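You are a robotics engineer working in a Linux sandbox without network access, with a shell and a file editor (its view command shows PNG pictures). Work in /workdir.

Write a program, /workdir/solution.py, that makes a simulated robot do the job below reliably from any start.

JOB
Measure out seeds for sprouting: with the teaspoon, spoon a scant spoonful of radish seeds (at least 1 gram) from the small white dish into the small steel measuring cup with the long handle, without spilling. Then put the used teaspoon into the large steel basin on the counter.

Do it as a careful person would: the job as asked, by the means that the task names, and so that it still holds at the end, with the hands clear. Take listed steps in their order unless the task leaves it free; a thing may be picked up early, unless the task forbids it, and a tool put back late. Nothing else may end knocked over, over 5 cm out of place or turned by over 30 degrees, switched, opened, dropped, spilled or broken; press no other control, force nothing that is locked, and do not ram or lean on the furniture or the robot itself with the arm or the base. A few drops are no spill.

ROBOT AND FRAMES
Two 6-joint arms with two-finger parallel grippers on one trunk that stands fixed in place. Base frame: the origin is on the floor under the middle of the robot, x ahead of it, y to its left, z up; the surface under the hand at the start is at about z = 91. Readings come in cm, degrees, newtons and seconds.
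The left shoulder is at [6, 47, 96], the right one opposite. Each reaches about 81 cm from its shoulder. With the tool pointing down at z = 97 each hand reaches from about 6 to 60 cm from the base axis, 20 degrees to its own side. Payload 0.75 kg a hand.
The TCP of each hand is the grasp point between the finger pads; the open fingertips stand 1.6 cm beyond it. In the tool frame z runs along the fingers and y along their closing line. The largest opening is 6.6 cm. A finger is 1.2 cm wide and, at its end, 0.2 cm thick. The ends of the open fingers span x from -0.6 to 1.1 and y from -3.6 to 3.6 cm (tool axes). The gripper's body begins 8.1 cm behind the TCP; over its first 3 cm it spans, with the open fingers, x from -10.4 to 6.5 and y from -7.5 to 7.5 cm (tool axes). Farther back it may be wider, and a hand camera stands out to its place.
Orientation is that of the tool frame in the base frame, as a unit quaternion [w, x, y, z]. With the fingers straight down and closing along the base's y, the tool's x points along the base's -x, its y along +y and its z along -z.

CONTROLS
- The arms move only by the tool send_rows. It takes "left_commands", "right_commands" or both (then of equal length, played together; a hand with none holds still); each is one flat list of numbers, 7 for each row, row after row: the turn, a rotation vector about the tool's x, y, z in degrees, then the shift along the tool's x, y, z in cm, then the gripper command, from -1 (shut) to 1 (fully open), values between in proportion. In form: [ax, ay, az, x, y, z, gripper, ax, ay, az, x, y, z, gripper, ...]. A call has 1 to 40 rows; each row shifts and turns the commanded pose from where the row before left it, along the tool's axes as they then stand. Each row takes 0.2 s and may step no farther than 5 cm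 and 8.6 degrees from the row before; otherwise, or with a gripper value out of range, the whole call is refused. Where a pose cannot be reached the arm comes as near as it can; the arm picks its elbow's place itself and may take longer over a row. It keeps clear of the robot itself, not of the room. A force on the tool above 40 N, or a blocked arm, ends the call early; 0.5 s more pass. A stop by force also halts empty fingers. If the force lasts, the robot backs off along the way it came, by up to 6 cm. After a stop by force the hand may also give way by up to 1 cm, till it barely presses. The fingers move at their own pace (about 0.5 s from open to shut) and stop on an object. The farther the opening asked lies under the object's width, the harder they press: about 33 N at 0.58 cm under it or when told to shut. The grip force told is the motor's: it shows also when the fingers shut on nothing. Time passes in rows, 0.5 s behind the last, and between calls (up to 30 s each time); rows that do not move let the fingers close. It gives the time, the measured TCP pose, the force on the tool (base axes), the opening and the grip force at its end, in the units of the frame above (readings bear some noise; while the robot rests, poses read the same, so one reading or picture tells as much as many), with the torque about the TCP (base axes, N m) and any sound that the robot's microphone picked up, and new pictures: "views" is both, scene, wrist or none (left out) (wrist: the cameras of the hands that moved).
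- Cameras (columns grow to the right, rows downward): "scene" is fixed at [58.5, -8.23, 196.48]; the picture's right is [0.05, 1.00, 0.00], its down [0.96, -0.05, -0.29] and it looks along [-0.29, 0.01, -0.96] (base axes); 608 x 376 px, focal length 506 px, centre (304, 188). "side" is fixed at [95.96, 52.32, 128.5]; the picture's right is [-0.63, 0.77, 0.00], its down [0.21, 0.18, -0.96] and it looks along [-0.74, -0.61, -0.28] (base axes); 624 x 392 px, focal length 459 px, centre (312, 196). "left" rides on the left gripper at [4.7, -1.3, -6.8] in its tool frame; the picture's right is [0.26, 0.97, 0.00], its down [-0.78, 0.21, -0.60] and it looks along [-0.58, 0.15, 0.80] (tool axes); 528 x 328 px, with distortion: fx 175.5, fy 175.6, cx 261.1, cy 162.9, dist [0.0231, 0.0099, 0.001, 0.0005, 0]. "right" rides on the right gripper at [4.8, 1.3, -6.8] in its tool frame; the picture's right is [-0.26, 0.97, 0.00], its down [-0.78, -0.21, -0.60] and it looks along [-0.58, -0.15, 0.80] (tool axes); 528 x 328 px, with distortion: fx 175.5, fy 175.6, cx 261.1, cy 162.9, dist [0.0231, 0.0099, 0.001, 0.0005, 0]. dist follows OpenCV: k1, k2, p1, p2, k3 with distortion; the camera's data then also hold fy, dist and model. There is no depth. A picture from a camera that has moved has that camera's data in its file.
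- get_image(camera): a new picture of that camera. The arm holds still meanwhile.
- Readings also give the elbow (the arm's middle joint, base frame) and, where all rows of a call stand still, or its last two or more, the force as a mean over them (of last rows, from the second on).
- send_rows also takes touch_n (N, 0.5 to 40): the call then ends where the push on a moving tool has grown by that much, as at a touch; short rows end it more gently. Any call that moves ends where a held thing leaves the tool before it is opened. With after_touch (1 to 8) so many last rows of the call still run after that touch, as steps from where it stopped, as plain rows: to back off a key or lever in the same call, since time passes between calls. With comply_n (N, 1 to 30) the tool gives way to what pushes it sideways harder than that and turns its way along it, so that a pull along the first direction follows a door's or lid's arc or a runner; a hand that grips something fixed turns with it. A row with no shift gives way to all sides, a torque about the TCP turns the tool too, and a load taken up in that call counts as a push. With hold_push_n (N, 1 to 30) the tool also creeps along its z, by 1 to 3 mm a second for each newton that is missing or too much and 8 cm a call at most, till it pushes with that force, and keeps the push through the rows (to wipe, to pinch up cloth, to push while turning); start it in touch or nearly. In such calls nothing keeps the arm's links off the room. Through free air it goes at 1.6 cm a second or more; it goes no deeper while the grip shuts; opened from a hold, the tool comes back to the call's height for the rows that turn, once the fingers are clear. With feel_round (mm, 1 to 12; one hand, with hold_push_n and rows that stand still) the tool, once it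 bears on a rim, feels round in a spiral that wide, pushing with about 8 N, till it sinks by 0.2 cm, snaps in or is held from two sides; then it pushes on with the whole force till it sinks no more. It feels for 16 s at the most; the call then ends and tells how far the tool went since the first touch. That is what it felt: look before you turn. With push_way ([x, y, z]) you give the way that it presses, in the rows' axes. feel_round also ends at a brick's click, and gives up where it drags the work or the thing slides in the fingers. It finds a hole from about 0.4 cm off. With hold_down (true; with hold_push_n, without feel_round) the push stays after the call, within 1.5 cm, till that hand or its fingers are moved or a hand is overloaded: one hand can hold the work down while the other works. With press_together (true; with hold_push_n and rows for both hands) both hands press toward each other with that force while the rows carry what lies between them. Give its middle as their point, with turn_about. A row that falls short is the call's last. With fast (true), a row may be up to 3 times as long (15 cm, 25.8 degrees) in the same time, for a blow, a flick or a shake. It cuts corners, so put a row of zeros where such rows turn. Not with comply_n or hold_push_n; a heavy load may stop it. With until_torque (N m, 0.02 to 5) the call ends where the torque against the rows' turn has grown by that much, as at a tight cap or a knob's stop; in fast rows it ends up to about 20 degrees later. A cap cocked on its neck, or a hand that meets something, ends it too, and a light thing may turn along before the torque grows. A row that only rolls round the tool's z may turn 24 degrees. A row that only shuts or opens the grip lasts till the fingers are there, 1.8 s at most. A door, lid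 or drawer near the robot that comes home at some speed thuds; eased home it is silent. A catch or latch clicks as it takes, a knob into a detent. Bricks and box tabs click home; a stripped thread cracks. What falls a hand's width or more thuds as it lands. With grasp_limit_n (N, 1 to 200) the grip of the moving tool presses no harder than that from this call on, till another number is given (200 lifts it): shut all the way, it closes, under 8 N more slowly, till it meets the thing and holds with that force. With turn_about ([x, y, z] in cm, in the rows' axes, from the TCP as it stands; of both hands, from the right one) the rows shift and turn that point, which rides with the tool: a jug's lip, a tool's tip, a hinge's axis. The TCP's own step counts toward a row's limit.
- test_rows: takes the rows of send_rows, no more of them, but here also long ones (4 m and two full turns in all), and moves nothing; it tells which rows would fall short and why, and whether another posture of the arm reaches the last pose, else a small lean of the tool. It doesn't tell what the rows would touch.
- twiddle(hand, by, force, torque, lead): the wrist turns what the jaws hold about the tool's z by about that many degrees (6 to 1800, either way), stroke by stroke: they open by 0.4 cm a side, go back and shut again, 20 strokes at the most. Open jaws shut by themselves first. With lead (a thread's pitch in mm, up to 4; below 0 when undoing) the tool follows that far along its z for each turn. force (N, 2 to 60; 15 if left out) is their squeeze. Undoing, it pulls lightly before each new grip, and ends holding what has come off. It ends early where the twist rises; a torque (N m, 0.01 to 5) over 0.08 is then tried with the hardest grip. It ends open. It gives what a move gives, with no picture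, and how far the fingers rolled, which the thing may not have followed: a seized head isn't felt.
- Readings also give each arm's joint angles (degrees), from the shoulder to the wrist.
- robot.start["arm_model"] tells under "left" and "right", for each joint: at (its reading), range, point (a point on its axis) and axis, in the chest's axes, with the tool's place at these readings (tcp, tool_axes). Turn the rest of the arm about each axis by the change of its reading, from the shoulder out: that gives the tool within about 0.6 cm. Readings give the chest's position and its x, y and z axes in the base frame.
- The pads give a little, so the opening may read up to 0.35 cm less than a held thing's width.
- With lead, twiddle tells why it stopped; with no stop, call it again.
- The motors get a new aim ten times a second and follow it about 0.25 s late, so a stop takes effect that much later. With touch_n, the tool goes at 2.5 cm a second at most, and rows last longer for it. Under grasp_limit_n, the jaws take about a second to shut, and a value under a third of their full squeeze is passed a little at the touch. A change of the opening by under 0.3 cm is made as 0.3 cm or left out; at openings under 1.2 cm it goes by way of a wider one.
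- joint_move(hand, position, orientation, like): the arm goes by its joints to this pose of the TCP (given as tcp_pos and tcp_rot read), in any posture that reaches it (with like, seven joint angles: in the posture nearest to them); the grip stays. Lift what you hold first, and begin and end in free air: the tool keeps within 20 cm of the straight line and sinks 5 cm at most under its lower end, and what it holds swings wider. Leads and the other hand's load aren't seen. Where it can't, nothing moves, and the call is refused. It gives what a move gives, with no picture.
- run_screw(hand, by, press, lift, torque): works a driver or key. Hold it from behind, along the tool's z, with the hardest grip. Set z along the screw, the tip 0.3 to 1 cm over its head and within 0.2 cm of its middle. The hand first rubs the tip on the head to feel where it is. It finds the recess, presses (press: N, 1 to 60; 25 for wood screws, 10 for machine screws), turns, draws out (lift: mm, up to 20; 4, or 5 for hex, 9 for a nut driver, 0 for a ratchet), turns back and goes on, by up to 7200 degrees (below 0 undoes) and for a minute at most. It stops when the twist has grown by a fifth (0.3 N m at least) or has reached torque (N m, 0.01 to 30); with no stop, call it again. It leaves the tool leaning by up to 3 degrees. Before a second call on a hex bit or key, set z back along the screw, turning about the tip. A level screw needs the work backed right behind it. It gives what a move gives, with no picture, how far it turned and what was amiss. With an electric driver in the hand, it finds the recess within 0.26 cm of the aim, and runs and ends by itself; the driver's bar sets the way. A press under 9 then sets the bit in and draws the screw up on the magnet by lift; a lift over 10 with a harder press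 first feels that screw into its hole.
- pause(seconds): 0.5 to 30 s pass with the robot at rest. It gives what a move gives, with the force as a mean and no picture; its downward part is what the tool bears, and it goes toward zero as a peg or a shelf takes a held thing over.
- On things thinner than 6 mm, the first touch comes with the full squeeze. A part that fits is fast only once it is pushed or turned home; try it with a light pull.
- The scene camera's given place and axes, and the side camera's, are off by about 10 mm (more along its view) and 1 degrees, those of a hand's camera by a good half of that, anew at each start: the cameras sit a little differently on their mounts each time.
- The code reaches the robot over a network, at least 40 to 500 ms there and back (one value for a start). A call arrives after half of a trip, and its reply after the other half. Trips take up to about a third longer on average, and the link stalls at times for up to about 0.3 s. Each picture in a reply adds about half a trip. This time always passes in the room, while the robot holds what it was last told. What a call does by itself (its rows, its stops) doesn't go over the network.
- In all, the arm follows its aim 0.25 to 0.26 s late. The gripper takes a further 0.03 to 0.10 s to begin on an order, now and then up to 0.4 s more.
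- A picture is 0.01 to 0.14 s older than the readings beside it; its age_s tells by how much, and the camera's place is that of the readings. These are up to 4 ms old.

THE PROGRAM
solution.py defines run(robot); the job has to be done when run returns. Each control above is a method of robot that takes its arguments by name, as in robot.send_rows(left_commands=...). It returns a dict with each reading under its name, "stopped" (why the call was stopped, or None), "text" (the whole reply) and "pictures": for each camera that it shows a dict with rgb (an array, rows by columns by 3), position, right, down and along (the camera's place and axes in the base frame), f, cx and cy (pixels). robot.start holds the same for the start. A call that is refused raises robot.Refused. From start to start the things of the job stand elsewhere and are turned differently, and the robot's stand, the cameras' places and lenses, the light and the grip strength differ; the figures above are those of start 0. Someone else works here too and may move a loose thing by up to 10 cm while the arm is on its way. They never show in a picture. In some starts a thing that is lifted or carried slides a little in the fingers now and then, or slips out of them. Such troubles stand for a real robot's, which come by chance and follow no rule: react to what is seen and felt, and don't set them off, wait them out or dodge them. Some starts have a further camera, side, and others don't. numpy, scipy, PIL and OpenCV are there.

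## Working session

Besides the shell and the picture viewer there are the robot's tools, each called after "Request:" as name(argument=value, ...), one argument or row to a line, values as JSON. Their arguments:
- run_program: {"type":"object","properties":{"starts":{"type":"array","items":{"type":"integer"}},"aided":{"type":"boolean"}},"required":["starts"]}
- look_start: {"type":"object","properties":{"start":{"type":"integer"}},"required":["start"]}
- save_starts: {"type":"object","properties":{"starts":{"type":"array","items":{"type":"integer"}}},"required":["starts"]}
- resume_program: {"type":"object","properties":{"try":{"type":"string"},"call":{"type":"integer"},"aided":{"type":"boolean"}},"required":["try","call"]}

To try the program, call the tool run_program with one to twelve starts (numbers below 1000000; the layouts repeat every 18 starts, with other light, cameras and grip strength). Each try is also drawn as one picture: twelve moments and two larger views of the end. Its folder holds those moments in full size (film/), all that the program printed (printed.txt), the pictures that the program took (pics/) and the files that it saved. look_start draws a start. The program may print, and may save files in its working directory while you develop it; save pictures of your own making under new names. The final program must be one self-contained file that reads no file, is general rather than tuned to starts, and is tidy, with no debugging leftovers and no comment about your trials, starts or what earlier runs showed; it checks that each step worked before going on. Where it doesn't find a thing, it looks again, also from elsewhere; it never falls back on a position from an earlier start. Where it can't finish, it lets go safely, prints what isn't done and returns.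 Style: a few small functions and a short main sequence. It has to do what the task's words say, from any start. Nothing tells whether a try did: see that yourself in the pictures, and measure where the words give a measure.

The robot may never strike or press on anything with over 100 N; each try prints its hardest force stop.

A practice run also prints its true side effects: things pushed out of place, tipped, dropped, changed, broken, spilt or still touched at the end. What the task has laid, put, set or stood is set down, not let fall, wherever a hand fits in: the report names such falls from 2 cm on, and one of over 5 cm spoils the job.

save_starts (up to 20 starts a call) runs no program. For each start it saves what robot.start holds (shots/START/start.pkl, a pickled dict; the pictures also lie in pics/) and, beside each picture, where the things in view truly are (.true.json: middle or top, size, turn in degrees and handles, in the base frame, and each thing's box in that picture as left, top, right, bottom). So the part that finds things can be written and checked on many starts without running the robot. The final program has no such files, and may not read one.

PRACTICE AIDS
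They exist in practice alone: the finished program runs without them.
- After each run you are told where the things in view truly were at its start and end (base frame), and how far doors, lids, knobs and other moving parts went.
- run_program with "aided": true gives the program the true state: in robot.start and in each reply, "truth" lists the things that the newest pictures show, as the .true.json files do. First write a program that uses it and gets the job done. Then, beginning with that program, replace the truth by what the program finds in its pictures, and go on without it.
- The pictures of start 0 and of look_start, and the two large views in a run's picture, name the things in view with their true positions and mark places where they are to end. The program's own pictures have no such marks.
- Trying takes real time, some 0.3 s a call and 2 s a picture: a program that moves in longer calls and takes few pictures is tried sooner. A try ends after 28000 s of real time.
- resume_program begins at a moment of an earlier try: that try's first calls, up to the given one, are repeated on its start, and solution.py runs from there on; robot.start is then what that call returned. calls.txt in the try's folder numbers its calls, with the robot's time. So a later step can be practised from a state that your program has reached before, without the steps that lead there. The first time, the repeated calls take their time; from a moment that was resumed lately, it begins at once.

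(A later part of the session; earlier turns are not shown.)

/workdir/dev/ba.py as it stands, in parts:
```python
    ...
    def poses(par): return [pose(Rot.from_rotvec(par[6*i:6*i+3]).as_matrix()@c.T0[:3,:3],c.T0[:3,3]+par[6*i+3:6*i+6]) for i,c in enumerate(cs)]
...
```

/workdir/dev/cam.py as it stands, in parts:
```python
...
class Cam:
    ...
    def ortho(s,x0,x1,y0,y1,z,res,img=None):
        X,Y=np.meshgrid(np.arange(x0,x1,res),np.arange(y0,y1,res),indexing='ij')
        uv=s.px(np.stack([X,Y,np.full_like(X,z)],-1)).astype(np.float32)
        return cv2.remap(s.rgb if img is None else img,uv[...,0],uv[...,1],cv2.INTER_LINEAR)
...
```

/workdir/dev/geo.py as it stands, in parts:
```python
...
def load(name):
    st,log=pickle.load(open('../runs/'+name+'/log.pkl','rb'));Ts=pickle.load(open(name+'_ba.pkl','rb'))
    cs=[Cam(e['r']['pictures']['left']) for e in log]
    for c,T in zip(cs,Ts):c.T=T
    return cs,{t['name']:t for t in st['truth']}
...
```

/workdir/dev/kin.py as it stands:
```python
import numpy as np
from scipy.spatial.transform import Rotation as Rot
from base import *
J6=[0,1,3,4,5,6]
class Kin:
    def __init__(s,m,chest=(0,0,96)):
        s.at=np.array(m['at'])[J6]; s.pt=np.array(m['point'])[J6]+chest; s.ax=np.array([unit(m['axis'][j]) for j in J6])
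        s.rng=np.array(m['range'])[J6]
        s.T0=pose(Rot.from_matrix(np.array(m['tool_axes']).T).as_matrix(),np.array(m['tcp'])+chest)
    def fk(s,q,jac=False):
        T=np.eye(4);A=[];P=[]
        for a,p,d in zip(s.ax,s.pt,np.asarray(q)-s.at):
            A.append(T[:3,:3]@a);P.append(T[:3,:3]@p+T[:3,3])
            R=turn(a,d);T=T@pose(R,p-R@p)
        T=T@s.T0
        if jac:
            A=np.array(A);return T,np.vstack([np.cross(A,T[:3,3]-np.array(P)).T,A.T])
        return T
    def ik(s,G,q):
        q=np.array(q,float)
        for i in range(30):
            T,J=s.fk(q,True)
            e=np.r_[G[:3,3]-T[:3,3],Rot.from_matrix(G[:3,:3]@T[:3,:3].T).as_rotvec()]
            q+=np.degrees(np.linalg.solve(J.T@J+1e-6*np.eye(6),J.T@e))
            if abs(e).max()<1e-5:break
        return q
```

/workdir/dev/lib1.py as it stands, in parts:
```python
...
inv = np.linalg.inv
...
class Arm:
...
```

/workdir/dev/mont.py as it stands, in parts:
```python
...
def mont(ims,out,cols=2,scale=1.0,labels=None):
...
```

```bash
cd /workdir/dev
python3 -c "
from cam import *;from mont import mont
ims=[]
for s in (6,8,17,22,27,33,40,45,49,52):
    d=pickle.load(open(f'../shots/{s}/start.pkl','rb'));c=Cam(d['pictures']['scene'])
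    o=c.ortho(15,80,-35,50,91,.28).astype(np.float32);a=(o[...,0]-o[...,1])/(o[...,0]+o[...,1]+20)
    ims.append(np.clip(128+a*700,0,255).astype(np.uint8))
print([s for s in range(54) if 'side' not in pickle.load(open(f'../shots/{s}/start.pkl','rb'))['pictures']])
mont(ims,'../pics/m.png',5)"
```

```text
[]
```

View /workdir/pics/m.png

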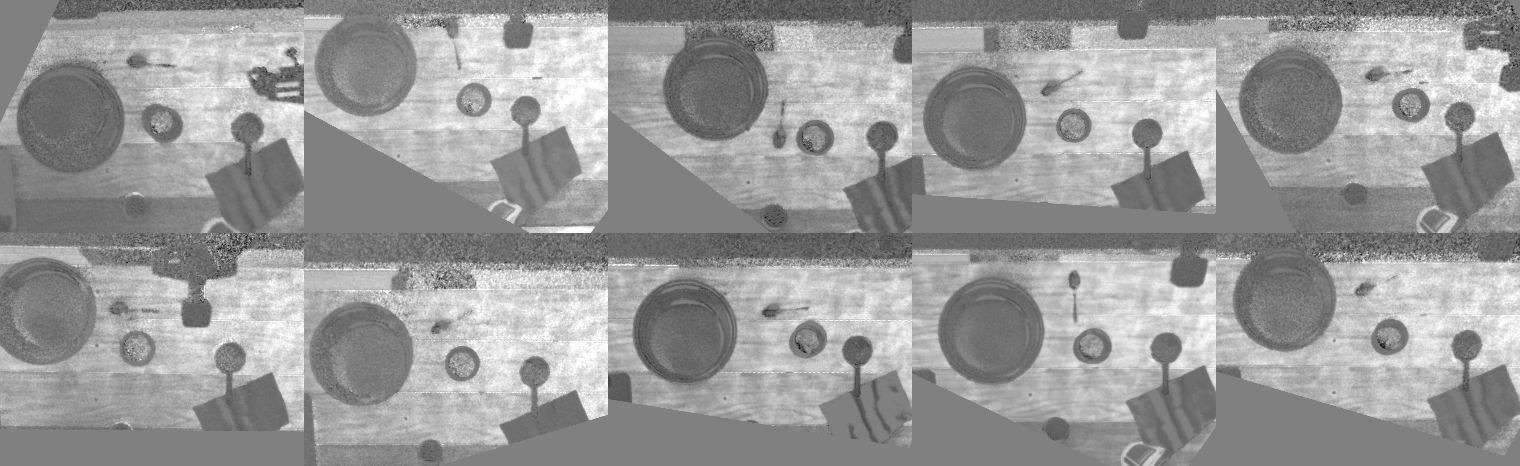

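```bash
mkdir -p /workdir/src; cd /workdir/src; cat > a_geo.py <<'E'
"""Spoon radish seeds from the white dish into the measuring cup, then put the spoon in the basin.

Lengths are cm, angles degrees. Places are in the base frame, lowered so that the counter is z = 0.
The spoon's frame lies on the counter under its middle when it rests, with x toward its bowl.
"""
from collections import namedtuple
from itertools import product

import cv2
import numpy as np
from numpy.linalg import inv, norm
from scipy.ndimage import gaussian_filter1d, map_coordinates
from scipy.optimize import least_squares, minimize
from scipy.spatial.transform import Rotation

X, Y, Z = np.eye(3)
COUNTER = 91.0 * Z

Vessel = namedtuple('Vessel', 'name radius height look')
DISH = Vessel('seed dish', 4.45, 4.6, 'white')
CUP = Vessel('measuring cup', 3.95, 5.15, 'steel')
BASIN = Vessel('basin', 13.15, 8.7, 'steel')

# Stations along the spoon's handle: x, half width, height.
HANDLE = np.array([[-7, 0.2, 0.15], [-6.5, 0.45, 0.18], [-5.8, 0.53, 0.26], [-4.5, 0.46, 0.45],
                   [-2, 0.31, 0.9], [0, 0.22, 1.25], [1, 0.2, 1.2], [1.9, 0.22, 0.9]])
TIP = np.array([7.0, 0.0, 0.65])


class Trouble(Exception):
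    """A step did not work out."""


# ---------------------------------------------------------------- geometry

def turn(axis, angle=1.0):
    T = np.eye(4)
    T[:3, :3] = cv2.Rodrigues(np.radians(angle) * np.asarray(axis, float))[0]
    return T


def shift(by):
    T = np.eye(4)
    T[:len(by), 3] = by
    return T


def nudge(v):
    return shift(v[3:]) @ turn(v[:3])


def apply(T, points):
    return np.asarray(points, float) @ T[:3, :3].T + T[:3, 3]


def rotvec(T):
    return Rotation.from_matrix(T[:3, :3]).as_rotvec(degrees=True)


def bearing(v):
    return np.degrees(np.arctan2(v[1], v[0]))


def circle(n):
    a = np.arange(n) * 2 * np.pi / n
    return np.c_[np.cos(a), np.sin(a), np.zeros(n)]


def between(poses, cm, degrees):
    """Small steps along straight lines through the poses, the first left out."""
    steps = []
    for A, B in zip(poses, poses[1:]):
        way, twist = (B - A)[:3, 3], rotvec(inv(A) @ B)
        n = int(max(norm(way) / cm, norm(twist) / degrees)) + 1
        steps += [shift(way * k / n) @ A @ turn(twist, k / n) for k in range(1, n + 1)]
    return steps


def spoon_outline(grow):
    """Points round the spoon, so far outside its edge: first the bowl's, then the handle's."""
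    bowl = circle(24)[np.r_[0:11, 14:24]] * [2.55 + grow, 1.7 + grow, 0] + [4.45, 0, 0.78]
    bowl[:, 2] -= 0.05 * (bowl[:, 0] - 4.45)
    x = np.linspace(-6.5, 1.2, 14)
    half = np.maximum(np.interp(x, *HANDLE[:, [0, 1]].T) + grow, 0)
    z = np.interp(x, *HANDLE[:, [0, 2]].T)
    end = [[-7 - grow, y, 0.15] for y in (-0.12, 0, 0.12)]
    return np.vstack([bowl, np.c_[x, half, z], np.c_[x, -half, z], end])


def finger_points(width, side):
    """Points on one finger, in the tool's frame."""
    sections = [(1.6, -0.6, 0.6, 0.2), (0, -1, 1.3, 0.9), (-2, -1.7, 2.3, 1.7), (-4.3, -2.4, 3.3, 2.3),
                (-6.5, -2.2, 2.2, 2.0)]
    return np.array([[x, side * (width / 2 + y), z] for z, low, high, thick in sections
                     for x in (low, high) for y in (0, thick)])


def hand_points(width):
    """Points on the fingers, their rail, both cameras and the wrist, in the tool's frame."""
    boxes = [((-2.2, 0, 2.5), np.linspace(-7.5, 7.5, 9), (-7.9, -10.3)), ((3.7, 6.5), (-2.7, 0), (-7.3, -9.2)),
             ((-11, -8.5, -6), (-2.2, 2.2), (-10.4, -14.5)), ((-3.5, 2.5), (-2.5, 2.5), (-13, -17, -22))]
    return np.vstack([finger_points(width, 1), finger_points(width, -1)] + [list(product(*b)) for b in boxes])


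E
cat > b_see.py <<'E'
# ---------------------------------------------------------------- seeing

def camera_pose(picture):
    T = shift(np.array(picture['position']) - COUNTER)
    T[:3, :3] = Rotation.from_matrix(np.array([picture[k] for k in ('right', 'down', 'along')]).T).as_matrix()
    return T


class View:
    """A picture that can be read at points in space: how white, or how unlike red wood, it is there."""

    def __init__(self, picture, place=None):
        self.place = camera_pose(picture) if place is None else place
        self.focal = np.array([picture['f'], picture.get('fy', picture['f'])])
        self.centre = np.array([picture['cx'], picture['cy']])
        self.lens = picture.get('dist', np.zeros(5))
        rgb = cv2.GaussianBlur(np.asarray(picture['rgb'], np.float32), (0, 0), 0.6)
        red, green = rgb[..., 0], rgb[..., 1]
        self.maps = {'steel': 12 * (green - red) / (green + red + 20), 'white': 1.5 * np.log(rgb.min(2) + 40),
                     'grey': rgb.mean(2)}

    def pixels(self, points):
        p = apply(inv(self.place), points)
        x, y = np.moveaxis(p[..., :2] / np.maximum(p[..., 2:], 0.3 * norm(p[..., :2], axis=-1, keepdims=True)), -1, 0)
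        k1, k2, p1, p2, k3 = self.lens
        r = x * x + y * y
        gain = 1 + r * (k1 + r * (k2 + r * k3)) + 2 * (p1 * y + p2 * x)
        return np.stack([x * gain + p2 * r, y * gain + p1 * r], -1) * self.focal + self.centre

    def hide(self, points, margin):
        """Leave out the part of the picture that these points enclose."""
        mask = np.zeros(self.maps['grey'].shape, np.uint8)
        hull = cv2.convexHull(self.pixels(points).astype(np.int32))
        cv2.fillConvexPoly(mask, hull, 1)
        cv2.polylines(mask, [hull], True, 1, 2 * margin + 1)
        for values in self.maps.values():
            values[mask > 0] = np.nan

    def read(self, look, points):
        uv = self.pixels(points)
        return map_coordinates(self.maps[look], [uv[..., 1], uv[..., 0]], order=1, cval=np.nan)


def grid(near, reach, step):
    ticks = np.arange(-round(reach / step), round(reach / step) + 1) * step
    return near + ticks[:, None, None] * X + ticks[None, :, None] * Y


def match(view, look, shapes, near, reach, step, allowed=None):
    """Slide outlines (inner points, outer points) over a level plane; give the best score, place and outline."""
    places = grid(near, reach, step)
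    pad = int(max(abs(outer).max() for _, outer in shapes) / step) + 2
    plane = view.read(look, grid(near, (len(places) // 2 + pad) * step, step))
    allowed = allowed(places) if allowed else 1
    n, best = len(places), (0, near, 0)
    for index, shape in enumerate(shapes):
        score = np.zeros((n, n), np.float32)
        for (i, j), (k, l) in zip(*np.rint(np.array(shape)[..., :2] / step).astype(int) + pad):
            contrast = np.clip(plane[i:i + n, j:j + n] - plane[k:k + n, l:l + n], -1, 1)
            np.add(score, contrast, out=score, where=np.isfinite(contrast))
        score *= allowed / len(shape[0])
        if score.max() > best[0]:
            best = score.max(), places.reshape(-1, 3)[score.argmax()] * [1, 1, 0], index
    return best


def find_vessel(view, vessel, near, reach, allowed=None):
    """Score and place of the best match for a vessel's rim."""
    shape = circle(48) * (vessel.radius - 0.3), circle(48) * (vessel.radius + 0.35)
    return match(view, vessel.look, [shape], near + vessel.height * Z, reach, 0.15, allowed)[:2]


def trace_rim(view, vessel, near):
    """A vessel's place and points on the outer edge of its rim, or None if too little of it shows."""
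    place = find_vessel(view, vessel, near, 4)[1]
    top, ways, radii = place + vessel.height * Z, circle(90), vessel.radius + np.linspace(-0.8, 0.8, 81)
    if vessel.look == 'white':
        ways = ways[ways @ (view.place[:3, 3] - top) < vessel.radius]
    profiles = view.read(vessel.look, top + ways[:, None] * radii[:, None])
    slopes = gaussian_filter1d(profiles, 4, order=1)
    sharp = profiles[:, 15:35].max(1) - profiles[:, 55:].mean(1) > 0.5
    sharp &= np.isfinite(slopes).all(1)
    points = top + ways[sharp] * radii[slopes[sharp].argmin(1), None]
    if len(points) < 30:
        return None
    fit = least_squares(lambda c: norm(points[:, :2] - c[:2], axis=1) - c[2], [*place[:2], vessel.radius],
                        loss='cauchy', f_scale=0.08)
    points = points[abs(fit.fun) < 0.08 + 0.02 * vessel.radius]
    if len(points) < 30 or abs(fit.x[2] / vessel.radius - 1) > 0.12:
        return None
    return np.r_[fit.x[:2], 0], points


def find_spoon(view, near, reach, allowed=None):
    """Score and pose of the best match for the spoon lying on the counter."""
    yaws = np.arange(0, 360, 5)
    shapes = [[apply(turn(Z, yaw), spoon_outline(grow)) for grow in (-0.4, 0.4)] for yaw in yaws]
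    score, place, index = match(view, 'steel', shapes, near + 0.8 * Z, reach, 0.2, allowed)
    return score, fit_spoon(view, shift(place) @ turn(Z, yaws[index]), [0, 0, 4, 0.4, 0.4, 0])[1]


def fit_spoon(view, guess, freedom):
    """Score and pose of the spoon after fitting its outline, within about so many degrees and cm of the guess."""
    free = np.diag(freedom)[np.nonzero(freedom)]
    v = np.zeros(len(free))
    for grow in (0.3, 0.13):
        outline = np.array([spoon_outline(-grow), spoon_outline(grow)])

        def cost(v):
            inner, outer = view.read('steel', apply(guess @ nudge(v @ free), outline))
            return 0.005 * v @ v - np.nan_to_num(np.tanh(inner - outer)).mean()

        fit = minimize(cost, v, method='Nelder-Mead', tol=0.005,
                       options={'initial_simplex': v + 0.5 * np.eye(len(v) + 1, len(v))})
        v = fit.x
    return -fit.fun, guess @ nudge(v @ free)


E
cd ../dev; cat > t_scene.py <<'E'
import pickle,json,time,sys
exec(open('../src/a_geo.py').read()+open('../src/b_see.py').read())
np.set_printoptions(precision=2,suppress=True,linewidth=200)
rows=[]
for s in range(54):
    d=pickle.load(open(f'../shots/{s}/start.pkl','rb'));v=View(d['pictures']['scene'])
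    T={t['name']:t for t in json.load(open(f'../shots/{s}/pics/000_scene.true.json'))['things']}
    tr={BASIN:np.array(T['basin']['top']),DISH:np.array(T['radish seed dish']['centre']),CUP:np.array(T['measuring cup']['centre'])-4.35*X}
    found={};t0=time.time();row=[s];MID=np.array([45,8,0.])
    free=lambda P:np.all([norm((P-p)[...,:2],axis=-1)>k.radius+1 for k,p in found.items()]+[P[...,0]>-99],0)
    for k in tr:
        sc,p=find_vessel(v,k,MID,42,free)
        s2=find_vessel(v,k,MID,42,lambda P:free(P)&(norm((P-p)[...,:2],axis=-1)>3))[0]
        found[k]=p;row+=[sc,s2,norm((p-tr[k])[:2])]
    t0=time.time();sc,S=find_spoon(v,MID,32,free);dt=time.time()-t0
    s2=find_spoon(v,MID,32,lambda P:free(P)&(norm((P-apply(S,[4,0,0]))[...,:2],axis=-1)>7))[0]
    e=(S[:3,3]-T['teaspoon']['centre'])[:2]
    row+=[sc,s2,norm(e),norm(e-(found[DISH]-tr[DISH])[:2]),(bearing(S[:,0])-T['teaspoon']['yaw']+180)%360-180,dt];rows.append(row)
rows=np.array(rows);print(rows.min(0));print(np.median(rows,0));print(rows.max(0));print(rows[np.argsort(rows[:,10]-rows[:,11])[:5]])
E
python3 t_scene.py; cat > t_fk.py <<'E'
import pickle
exec(open('../src/a_geo.py').read())
np.set_printoptions(precision=3,suppress=True,linewidth=200)
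for n in('0','9','12'):
  st,log=pickle.load(open(f'../runs/004_start{n}/log.pkl','rb'));E=[]
  m=st['arm_model']['left'];P=np.array(m['point']);print(norm(P[3]-P[1]),norm(P[5]-P[3]),norm(m['tcp']-P[5]),np.degrees(np.arccos((P[3]-P[1])[2]/norm(P[3]-P[1])))-m['at'][1])
  for e in log:
    r=e['r'];q=np.array(r['left_joint angles'])[[0,1,3,4,5,6]]*[-1,1,1,-1,1,-1]
    T=shift([6,47,96])@turn(Z,q[0])@turn(Y,q[1]+11.31)@shift(30.594*Z)@turn(Y,q[2]-11.31)@shift(30*Z)@turn(Z,q[3])@turn(Y,q[4])@turn(Z,q[5])@shift(20*Z)
    w,x,y,z=r['left_tcp_rot'];R=Rotation.from_quat([x,y,z,w]).as_matrix()
    E.append(np.r_[T[:3,3]-r['left_tcp_pos'],rotvec(T[:3,:3]@R.T)])
  print(np.mean(E,0),np.std(E,0))
E
python3 t_fk.py
```

```text
[  0.     0.24   0.16   0.18   0.51   0.33   0.22   0.6    0.33   0.1    0.4    0.33   0.4    0.07 -68.91   0.45]
[26.5   0.54  0.22  1.45  0.86  0.41  1.6   0.88  0.51  1.42  0.65  0.42  1.43  0.54 -1.45  0.48]
[ 53.     0.75   0.28  62.53   1.     0.99  60.8    0.95   0.7    3.73   0.89   0.59  38.28  60.45 131.99   0.54]
[[ 20.     0.4    0.24   1.46   0.87   0.45   2.45   0.81   0.63   2.39   0.4    0.39  15.07  17.07 -68.91   0.48]
 [ 43.     0.24   0.23  50.07   0.78   0.39   1.79   0.66   0.51   1.85   0.61   0.59  38.28  38.22 131.99   0.45]
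 [ 40.     0.66   0.21   1.61   1.     0.38   1.61   0.9    0.35   1.6    0.49   0.46   1.7    0.59  -4.57   0.46]
 [ 25.     0.4    0.22   0.83   0.99   0.98  57.72   0.79   0.66   1.08   0.41   0.36   0.93  57.63  -0.93   0.49]
 [  4.     0.4    0.18   1.12   0.99   0.41   1.26   0.87   0.36   1.03   0.45   0.4    0.72   0.62  -4.57   0.54]]
30.58646105714095 29.997993266216994 19.980985961658646 11.238205048701374
[ 0.028 -0.039 -0.048  0.014  0.01  -0.049] [0.021 0.023 0.027 0.065 0.072 0.053]
30.5811526924673 29.997168199681788 19.970405604293568 11.229087090482572
[ 0.033 -0.02  -0.041 -0.001  0.013 -0.051] [0.023 0.026 0.027 0.064 0.06  0.055]
30.586371147947577 29.994329464083705 19.971146687158452 11.23088248674934
[ 0.025 -0.028 -0.041 -0.004  0.021 -0.054] [0.025 0.02  0.035 0.064 0.069 0.057]
```

```bash
cd /workdir && ls . dev src runs && cat src/a_geo.py && cat src/b_see.py
```

```text
.:
dev
lay.py
pics
runs
shots
solution.py
src
start0
tr.py
zoom.py

dev:
004_start0_ba.pkl
004_start12_ba.pkl
004_start9_ba.pkl
an2.py
ba.py
base.py
cam.py
e1.py
e2.py
e3.py
e4.py
e5.py
e6.py
e7.py
fit.py
fit2.py
g7.py
geo.py
head.py
kin.py
lag.py
lib1.py
mont.py
t_fk.py
t_scene.py

runs:
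002_start0
003_start0
004_start0
004_start12
004_start9
005_start0
006_start0
007_start0
008_start0
009_start6

src:
a_geo.py
b_see.py
"""Spoon radish seeds from the white dish into the measuring cup, then put the spoon in the basin.

Lengths are cm, angles degrees. Places are in the base frame, lowered so that the counter is z = 0.
The spoon's frame lies on the counter under its middle when it rests, with x toward its bowl.
"""
from collections import namedtuple
from itertools import product

import cv2
import numpy as np
from numpy.linalg import inv, norm
from scipy.ndimage import gaussian_filter1d, map_coordinates
from scipy.optimize import least_squares, minimize
from scipy.spatial.transform import Rotation

X, Y, Z = np.eye(3)
COUNTER = 91.0 * Z

Vessel = namedtuple('Vessel', 'name radius height look')
DISH = Vessel('seed dish', 4.45, 4.6, 'white')
CUP = Vessel('measuring cup', 3.95, 5.15, 'steel')
BASIN = Vessel('basin', 13.15, 8.7, 'steel')

# Stations along the spoon's handle: x, half width, height.
HANDLE = np.array([[-7, 0.2, 0.15], [-6.5, 0.45, 0.18], [-5.8, 0.53, 0.26], [-4.5, 0.46, 0.45],
                   [-2, 0.31, 0.9], [0, 0.22, 1.25], [1, 0.2, 1.2], [1.9, 0.22, 0.9]])
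TIP = np.array([7.0, 0.0, 0.65])


class Trouble(Exception):
    """A step did not work out."""


# ---------------------------------------------------------------- geometry

def turn(axis, angle=1.0):
    T = np.eye(4)
    T[:3, :3] = cv2.Rodrigues(np.radians(angle) * np.asarray(axis, float))[0]
    return T


def shift(by):
    T = np.eye(4)
    T[:len(by), 3] = by
    return T


def nudge(v):
    return shift(v[3:]) @ turn(v[:3])


def apply(T, points):
    return np.asarray(points, float) @ T[:3, :3].T + T[:3, 3]


def rotvec(T):
    return Rotation.from_matrix(T[:3, :3]).as_rotvec(degrees=True)


def bearing(v):
    return np.degrees(np.arctan2(v[1], v[0]))


def circle(n):
    a = np.arange(n) * 2 * np.pi / n
    return np.c_[np.cos(a), np.sin(a), np.zeros(n)]


def between(poses, cm, degrees):
    """Small steps along straight lines through the poses, the first left out."""
    steps = []
    for A, B in zip(poses, poses[1:]):
        way, twist = (B - A)[:3, 3], rotvec(inv(A) @ B)
        n = int(max(norm(way) / cm, norm(twist) / degrees)) + 1
        steps += [shift(way * k / n) @ A @ turn(twist, k / n) for k in range(1, n + 1)]
    return steps


def spoon_outline(grow):
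    """Points round the spoon, so far outside its edge: first the bowl's, then the handle's."""
    bowl = circle(24)[np.r_[0:11, 14:24]] * [2.55 + grow, 1.7 + grow, 0] + [4.45, 0, 0.78]
    bowl[:, 2] -= 0.05 * (bowl[:, 0] - 4.45)
    x = np.linspace(-6.5, 1.2, 14)
    half = np.maximum(np.interp(x, *HANDLE[:, [0, 1]].T) + grow, 0)
    z = np.interp(x, *HANDLE[:, [0, 2]].T)
    end = [[-7 - grow, y, 0.15] for y in (-0.12, 0, 0.12)]
    return np.vstack([bowl, np.c_[x, half, z], np.c_[x, -half, z], end])


def finger_points(width, side):
    """Points on one finger, in the tool's frame."""
    sections = [(1.6, -0.6, 0.6, 0.2), (0, -1, 1.3, 0.9), (-2, -1.7, 2.3, 1.7), (-4.3, -2.4, 3.3, 2.3),
                (-6.5, -2.2, 2.2, 2.0)]
    return np.array([[x, side * (width / 2 + y), z] for z, low, high, thick in sections
                     for x in (low, high) for y in (0, thick)])


def hand_points(width):
    """Points on the fingers, their rail, both cameras and the wrist, in the tool's frame."""
    boxes = [((-2.2, 0, 2.5), np.linspace(-7.5, 7.5, 9), (-7.9, -10.3)), ((3.7, 6.5), (-2.7, 0), (-7.3, -9.2)),
             ((-11, -8.5, -6), (-2.2, 2.2), (-10.4, -14.5)), ((-3.5, 2.5), (-2.5, 2.5), (-13, -17, -22))]
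    return np.vstack([finger_points(width, 1), finger_points(width, -1)] + [list(product(*b)) for b in boxes])


# ---------------------------------------------------------------- seeing

def camera_pose(picture):
    T = shift(np.array(picture['position']) - COUNTER)
    T[:3, :3] = Rotation.from_matrix(np.array([picture[k] for k in ('right', 'down', 'along')]).T).as_matrix()
    return T


class View:
    """A picture that can be read at points in space: how white, or how unlike red wood, it is there."""

    def __init__(self, picture, place=None):
        self.place = camera_pose(picture) if place is None else place
        self.focal = np.array([picture['f'], picture.get('fy', picture['f'])])
        self.centre = np.array([picture['cx'], picture['cy']])
        self.lens = picture.get('dist', np.zeros(5))
        rgb = cv2.GaussianBlur(np.asarray(picture['rgb'], np.float32), (0, 0), 0.6)
        red, green = rgb[..., 0], rgb[..., 1]
        self.maps = {'steel': 12 * (green - red) / (green + red + 20), 'white': 1.5 * np.log(rgb.min(2) + 40),
                     'grey': rgb.mean(2)}

    def pixels(self, points):
        p = apply(inv(self.place), points)
        x, y = np.moveaxis(p[..., :2] / np.maximum(p[..., 2:], 0.3 * norm(p[..., :2], axis=-1, keepdims=True)), -1, 0)
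        k1, k2, p1, p2, k3 = self.lens
        r = x * x + y * y
        gain = 1 + r * (k1 + r * (k2 + r * k3)) + 2 * (p1 * y + p2 * x)
        return np.stack([x * gain + p2 * r, y * gain + p1 * r], -1) * self.focal + self.centre

    def hide(self, points, margin):
        """Leave out the part of the picture that these points enclose."""
        mask = np.zeros(self.maps['grey'].shape, np.uint8)
        hull = cv2.convexHull(self.pixels(points).astype(np.int32))
        cv2.fillConvexPoly(mask, hull, 1)
        cv2.polylines(mask, [hull], True, 1, 2 * margin + 1)
        for values in self.maps.values():
            values[mask > 0] = np.nan

    def read(self, look, points):
        uv = self.pixels(points)
        return map_coordinates(self.maps[look], [uv[..., 1], uv[..., 0]], order=1, cval=np.nan)


def grid(near, reach, step):
    ticks = np.arange(-round(reach / step), round(reach / step) + 1) * step
    return near + ticks[:, None, None] * X + ticks[None, :, None] * Y


def match(view, look, shapes, near, reach, step, allowed=None):
    """Slide outlines (inner points, outer points) over a level plane; give the best score, place and outline."""
    places = grid(near, reach, step)
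    pad = int(max(abs(outer).max() for _, outer in shapes) / step) + 2
    plane = view.read(look, grid(near, (len(places) // 2 + pad) * step, step))
    allowed = allowed(places) if allowed else 1
    n, best = len(places), (0, near, 0)
    for index, shape in enumerate(shapes):
        score = np.zeros((n, n), np.float32)
        for (i, j), (k, l) in zip(*np.rint(np.array(shape)[..., :2] / step).astype(int) + pad):
            contrast = np.clip(plane[i:i + n, j:j + n] - plane[k:k + n, l:l + n], -1, 1)
            np.add(score, contrast, out=score, where=np.isfinite(contrast))
        score *= allowed / len(shape[0])
        if score.max() > best[0]:
            best = score.max(), places.reshape(-1, 3)[score.argmax()] * [1, 1, 0], index
    return best


def find_vessel(view, vessel, near, reach, allowed=None):
    """Score and place of the best match for a vessel's rim."""
    shape = circle(48) * (vessel.radius - 0.3), circle(48) * (vessel.radius + 0.35)
    return match(view, vessel.look, [shape], near + vessel.height * Z, reach, 0.15, allowed)[:2]


def trace_rim(view, vessel, near):
    """A vessel's place and points on the outer edge of its rim, or None if too little of it shows."""
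    place = find_vessel(view, vessel, near, 4)[1]
    top, ways, radii = place + vessel.height * Z, circle(90), vessel.radius + np.linspace(-0.8, 0.8, 81)
    if vessel.look == 'white':
        ways = ways[ways @ (view.place[:3, 3] - top) < vessel.radius]
    profiles = view.read(vessel.look, top + ways[:, None] * radii[:, None])
    slopes = gaussian_filter1d(profiles, 4, order=1)
    sharp = profiles[:, 15:35].max(1) - profiles[:, 55:].mean(1) > 0.5
    sharp &= np.isfinite(slopes).all(1)
    points = top + ways[sharp] * radii[slopes[sharp].argmin(1), None]
    if len(points) < 30:
        return None
    fit = least_squares(lambda c: norm(points[:, :2] - c[:2], axis=1) - c[2], [*place[:2], vessel.radius],
                        loss='cauchy', f_scale=0.08)
    points = points[abs(fit.fun) < 0.08 + 0.02 * vessel.radius]
    if len(points) < 30 or abs(fit.x[2] / vessel.radius - 1) > 0.12:
        return None
    return np.r_[fit.x[:2], 0], points


def find_spoon(view, near, reach, allowed=None):
    """Score and pose of the best match for the spoon lying on the counter."""
    yaws = np.arange(0, 360, 5)
    shapes = [[apply(turn(Z, yaw), spoon_outline(grow)) for grow in (-0.4, 0.4)] for yaw in yaws]
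    score, place, index = match(view, 'steel', shapes, near + 0.8 * Z, reach, 0.2, allowed)
    return score, fit_spoon(view, shift(place) @ turn(Z, yaws[index]), [0, 0, 4, 0.4, 0.4, 0])[1]


def fit_spoon(view, guess, freedom):
    """Score and pose of the spoon after fitting its outline, within about so many degrees and cm of the guess."""
    free = np.diag(freedom)[np.nonzero(freedom)]
    v = np.zeros(len(free))
    for grow in (0.3, 0.13):
        outline = np.array([spoon_outline(-grow), spoon_outline(grow)])

        def cost(v):
            inner, outer = view.read('steel', apply(guess @ nudge(v @ free), outline))
            return 0.005 * v @ v - np.nan_to_num(np.tanh(inner - outer)).mean()

        fit = minimize(cost, v, method='Nelder-Mead', tol=0.005,
                       options={'initial_simplex': v + 0.5 * np.eye(len(v) + 1, len(v))})
        v = fit.x
    return -fit.fun, guess @ nudge(v @ free)
```

```bash
cd /workdir && cat dev/lib1.py && cat dev/t_scene.py
```

```text
import pickle
import cv2
import numpy as np
from scipy.spatial.transform import Rotation

X, Y, Z = np.eye(3)
JOINTS = [0, 1, 3, 4, 5, 6]
PLAY = np.array([0.1, 1.0, 0.5, 0.12, 0.22, 0.15])
LOG = []


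def turn(axis, deg):
    return cv2.Rodrigues(np.radians(deg) * np.asarray(axis, float))[0]


def pose(R=np.eye(3), p=(0, 0, 0)):
    T = np.eye(4)
    T[:3, :3], T[:3, 3] = R, p
    return T


def small(v):
    return pose(turn(v[:3], 1), v[3:])


def put(T, P):
    return np.asarray(P, float) @ T[:3, :3].T + T[:3, 3]


inv = np.linalg.inv


def rotvec(R):
    return np.degrees(Rotation.from_matrix(R).as_rotvec())


def hand_turn(yaw, lean=0.0):
    return turn(Z, yaw) @ turn(Y, 180 - lean)


class Arm:
    def __init__(self, robot, side):
        self.robot, self.side = robot, side
        m, chest = robot.start['arm_model'][side], np.array(robot.start['chest position'])
        self.home = np.array(m['at'])[JOINTS]
        self.limits = np.array(m['range'])[JOINTS]
        self.points = np.array(m['point'])[JOINTS] + chest
        self.axes = np.array(m['axis'])[JOINTS]
        self.tool = pose(Rotation.from_matrix(np.array(m['tool_axes']).T).as_matrix(), m['tcp'] + chest)
        self.errors = np.zeros(18)
        self.q = self.home
        self.read(robot.start)
        self.aim, self.slack, self.grip = self.q.copy(), np.zeros(6), 1.0

    def chain(self, q):
        T, axes, points = np.eye(4), [], []
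        for a, p, d in zip(self.axes, self.points, q - self.home):
            axes.append(T[:3, :3] @ a)
            points.append(put(T, p))
            R = turn(a, d)
            T = T @ pose(R, p - R @ p)
        return T @ self.tool, np.array(axes), np.array(points)

    def invert(self, G, q):
        for _ in range(25):
            T, axes, points = self.chain(q)
            e = np.r_[(G - T)[:3, 3], rotvec(G[:3, :3] @ T[:3, :3].T)]
            if abs(e).max() < 2e-3:
                return q
            J = np.vstack([np.radians(np.cross(axes, T[:3, 3] - points)).T, axes.T])
            d = np.linalg.solve(J.T @ J + 1e-5 * np.eye(6), J.T @ e)
            q = q + d / max(1, abs(d).max() / 25)
        return None

    def fk(self, q):
        return small(self.errors[12:]) @ self.chain(q + self.errors[:6])[0]

    def ik(self, G, q):
        q = self.invert(inv(small(self.errors[12:])) @ G, q + self.errors[:6])
        return None if q is None else q - self.errors[:6]

    def read(self, r):
        w, x, y, z = r[self.side + '_tcp_rot']
        q = np.array(r[self.side + '_joint angles'])[JOINTS]
        self.q = self.invert(pose(Rotation.from_quat([x, y, z, w]).as_matrix(), r[self.side + '_tcp_pos']), q)
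        self.width = r[self.side + '_grip_width']
        self.r = r

    @property
    def at(self):
        return self.fk(self.q)

    def play(self, path, tag='', **options):
        rows, last, T = [], self.q, self.chain(self.aim)[0]
        for q in path:
            slack = np.clip(self.slack + (q - last) * 8, -1, 1)
            aim = self.aim + q - last + PLAY * (slack - self.slack)
            D = inv(T) @ self.chain(aim)[0]
            n = int(max(np.linalg.norm(D[:3, 3]) / 4.5, np.linalg.norm(rotvec(D[:3, :3])) / 8)) + 1
            for a in np.linspace(self.aim, aim, n + 1)[1:]:
                N = self.chain(a)[0]
                D = inv(T) @ N
                rows.append([*rotvec(D[:3, :3]), *D[:3, 3], self.grip])
                T = N
            self.aim, self.slack, last = aim, slack, q
        for i in range(0, len(rows), 40):
            r = self.robot.send_rows(**{self.side + '_commands': np.ravel(rows[i:i + 40]).tolist()}, **options)
            self.read(r)
        LOG.append(dict(tag=tag, side=self.side, r=r, q=self.q, want=last, aim=self.aim, at=self.at))
        if tag.startswith('+') or r['stopped'] or 'reach' in r['text']: print(tag, [l for l in r['text'].split(chr(10)) if 'reach' in l] or '', r['time'], 'at', self.at[:3, 3].round(2), 'e', (self.at - self.fk(last))[:3, 3].round(2), 'dq', (self.q - last).round(1), 'lag', (self.q - self.aim).round(1)[[1, 2, 4]], 'w', self.width, 'F', np.round(r[self.side + '_contact_force']), r['stopped'] or '')

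    def line(self, goals, cm=2.0, deg=5.0, **options):
        path, T, q = [], self.at, self.q
        for G in goals:
            w, d = rotvec(T[:3, :3].T @ G[:3, :3]), (G - T)[:3, 3]
            n = int(max(np.linalg.norm(d) / cm, np.linalg.norm(w) / deg)) + 1
            for s in np.arange(1, n + 1) / n:
                q = self.ik(pose(T[:3, :3] @ turn(w, s), T[:3, 3] + d * s), q)
                path.append(q)
            T = G
        self.play(path, **options)

    def go(self, G, **kw):
        self.line([G], **kw)
        for _ in range(3):
            if np.linalg.norm((self.at - G)[:3, 3]) < 0.1:
                break
            self.line([G], tag='  settle')


UNDER = np.array([[-7, 0], [-4.3, -0.1], [-2.7, -0.1], [-2.3, 0.7], [0, 1.1], [1, 1.0], [1.9, 0.65], [3, 0.15], [4.4, 0]])
TIP = np.array([7, 0, 0.65])


def spoon_at(centre, yaw, u, z, pitch, roll=0, point=TIP):
    R = turn(Z, yaw) @ turn(Y, pitch) @ turn(X, roll)
    return pose(R, centre + turn(Z, yaw) @ [u, 0, z] - R @ point)


def least_pitch(u, z, gap=0.25):
    for pitch in np.arange(75, -8, -0.25):
        p = put(inv(spoon_at(np.zeros(3), 0, u, z, pitch)), [-4.0, 0, 4.6])
        if p[2] > np.interp(p[0], *UNDER.T) - gap:
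            break
    return pitch


def snap(robot, tag, *cams):
    for c in cams:
        r = robot.get_image(camera=c)
        cv2.imwrite(f'v{len(LOG):03d}_{tag}_{c}.png', r['pictures'][c]['rgb'][..., ::-1])
        LOG.append(dict(tag=tag, cam=c, r=r))
    return {t['name']: t for t in r.get('truth', [])}
import pickle,json,time,sys
exec(open('../src/a_geo.py').read()+open('../src/b_see.py').read())
np.set_printoptions(precision=2,suppress=True,linewidth=200)
rows=[]
for s in range(54):
    d=pickle.load(open(f'../shots/{s}/start.pkl','rb'));v=View(d['pictures']['scene'])
    T={t['name']:t for t in json.load(open(f'../shots/{s}/pics/000_scene.true.json'))['things']}
    tr={BASIN:np.array(T['basin']['top']),DISH:np.array(T['radish seed dish']['centre']),CUP:np.array(T['measuring cup']['centre'])-4.35*X}
    found={};t0=time.time();row=[s];MID=np.array([45,8,0.])
    free=lambda P:np.all([norm((P-p)[...,:2],axis=-1)>k.radius+1 for k,p in found.items()]+[P[...,0]>-99],0)
    for k in tr:
        sc,p=find_vessel(v,k,MID,42,free)
        s2=find_vessel(v,k,MID,42,lambda P:free(P)&(norm((P-p)[...,:2],axis=-1)>3))[0]
        found[k]=p;row+=[sc,s2,norm((p-tr[k])[:2])]
    t0=time.time();sc,S=find_spoon(v,MID,32,free);dt=time.time()-t0
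    s2=find_spoon(v,MID,32,lambda P:free(P)&(norm((P-apply(S,[4,0,0]))[...,:2],axis=-1)>7))[0]
    e=(S[:3,3]-T['teaspoon']['centre'])[:2]
    row+=[sc,s2,norm(e),norm(e-(found[DISH]-tr[DISH])[:2]),(bearing(S[:,0])-T['teaspoon']['yaw']+180)%360-180,dt];rows.append(row)
rows=np.array(rows);print(rows.min(0));print(np.median(rows,0));print(rows.max(0));print(rows[np.argsort(rows[:,10]-rows[:,11])[:5]])
```

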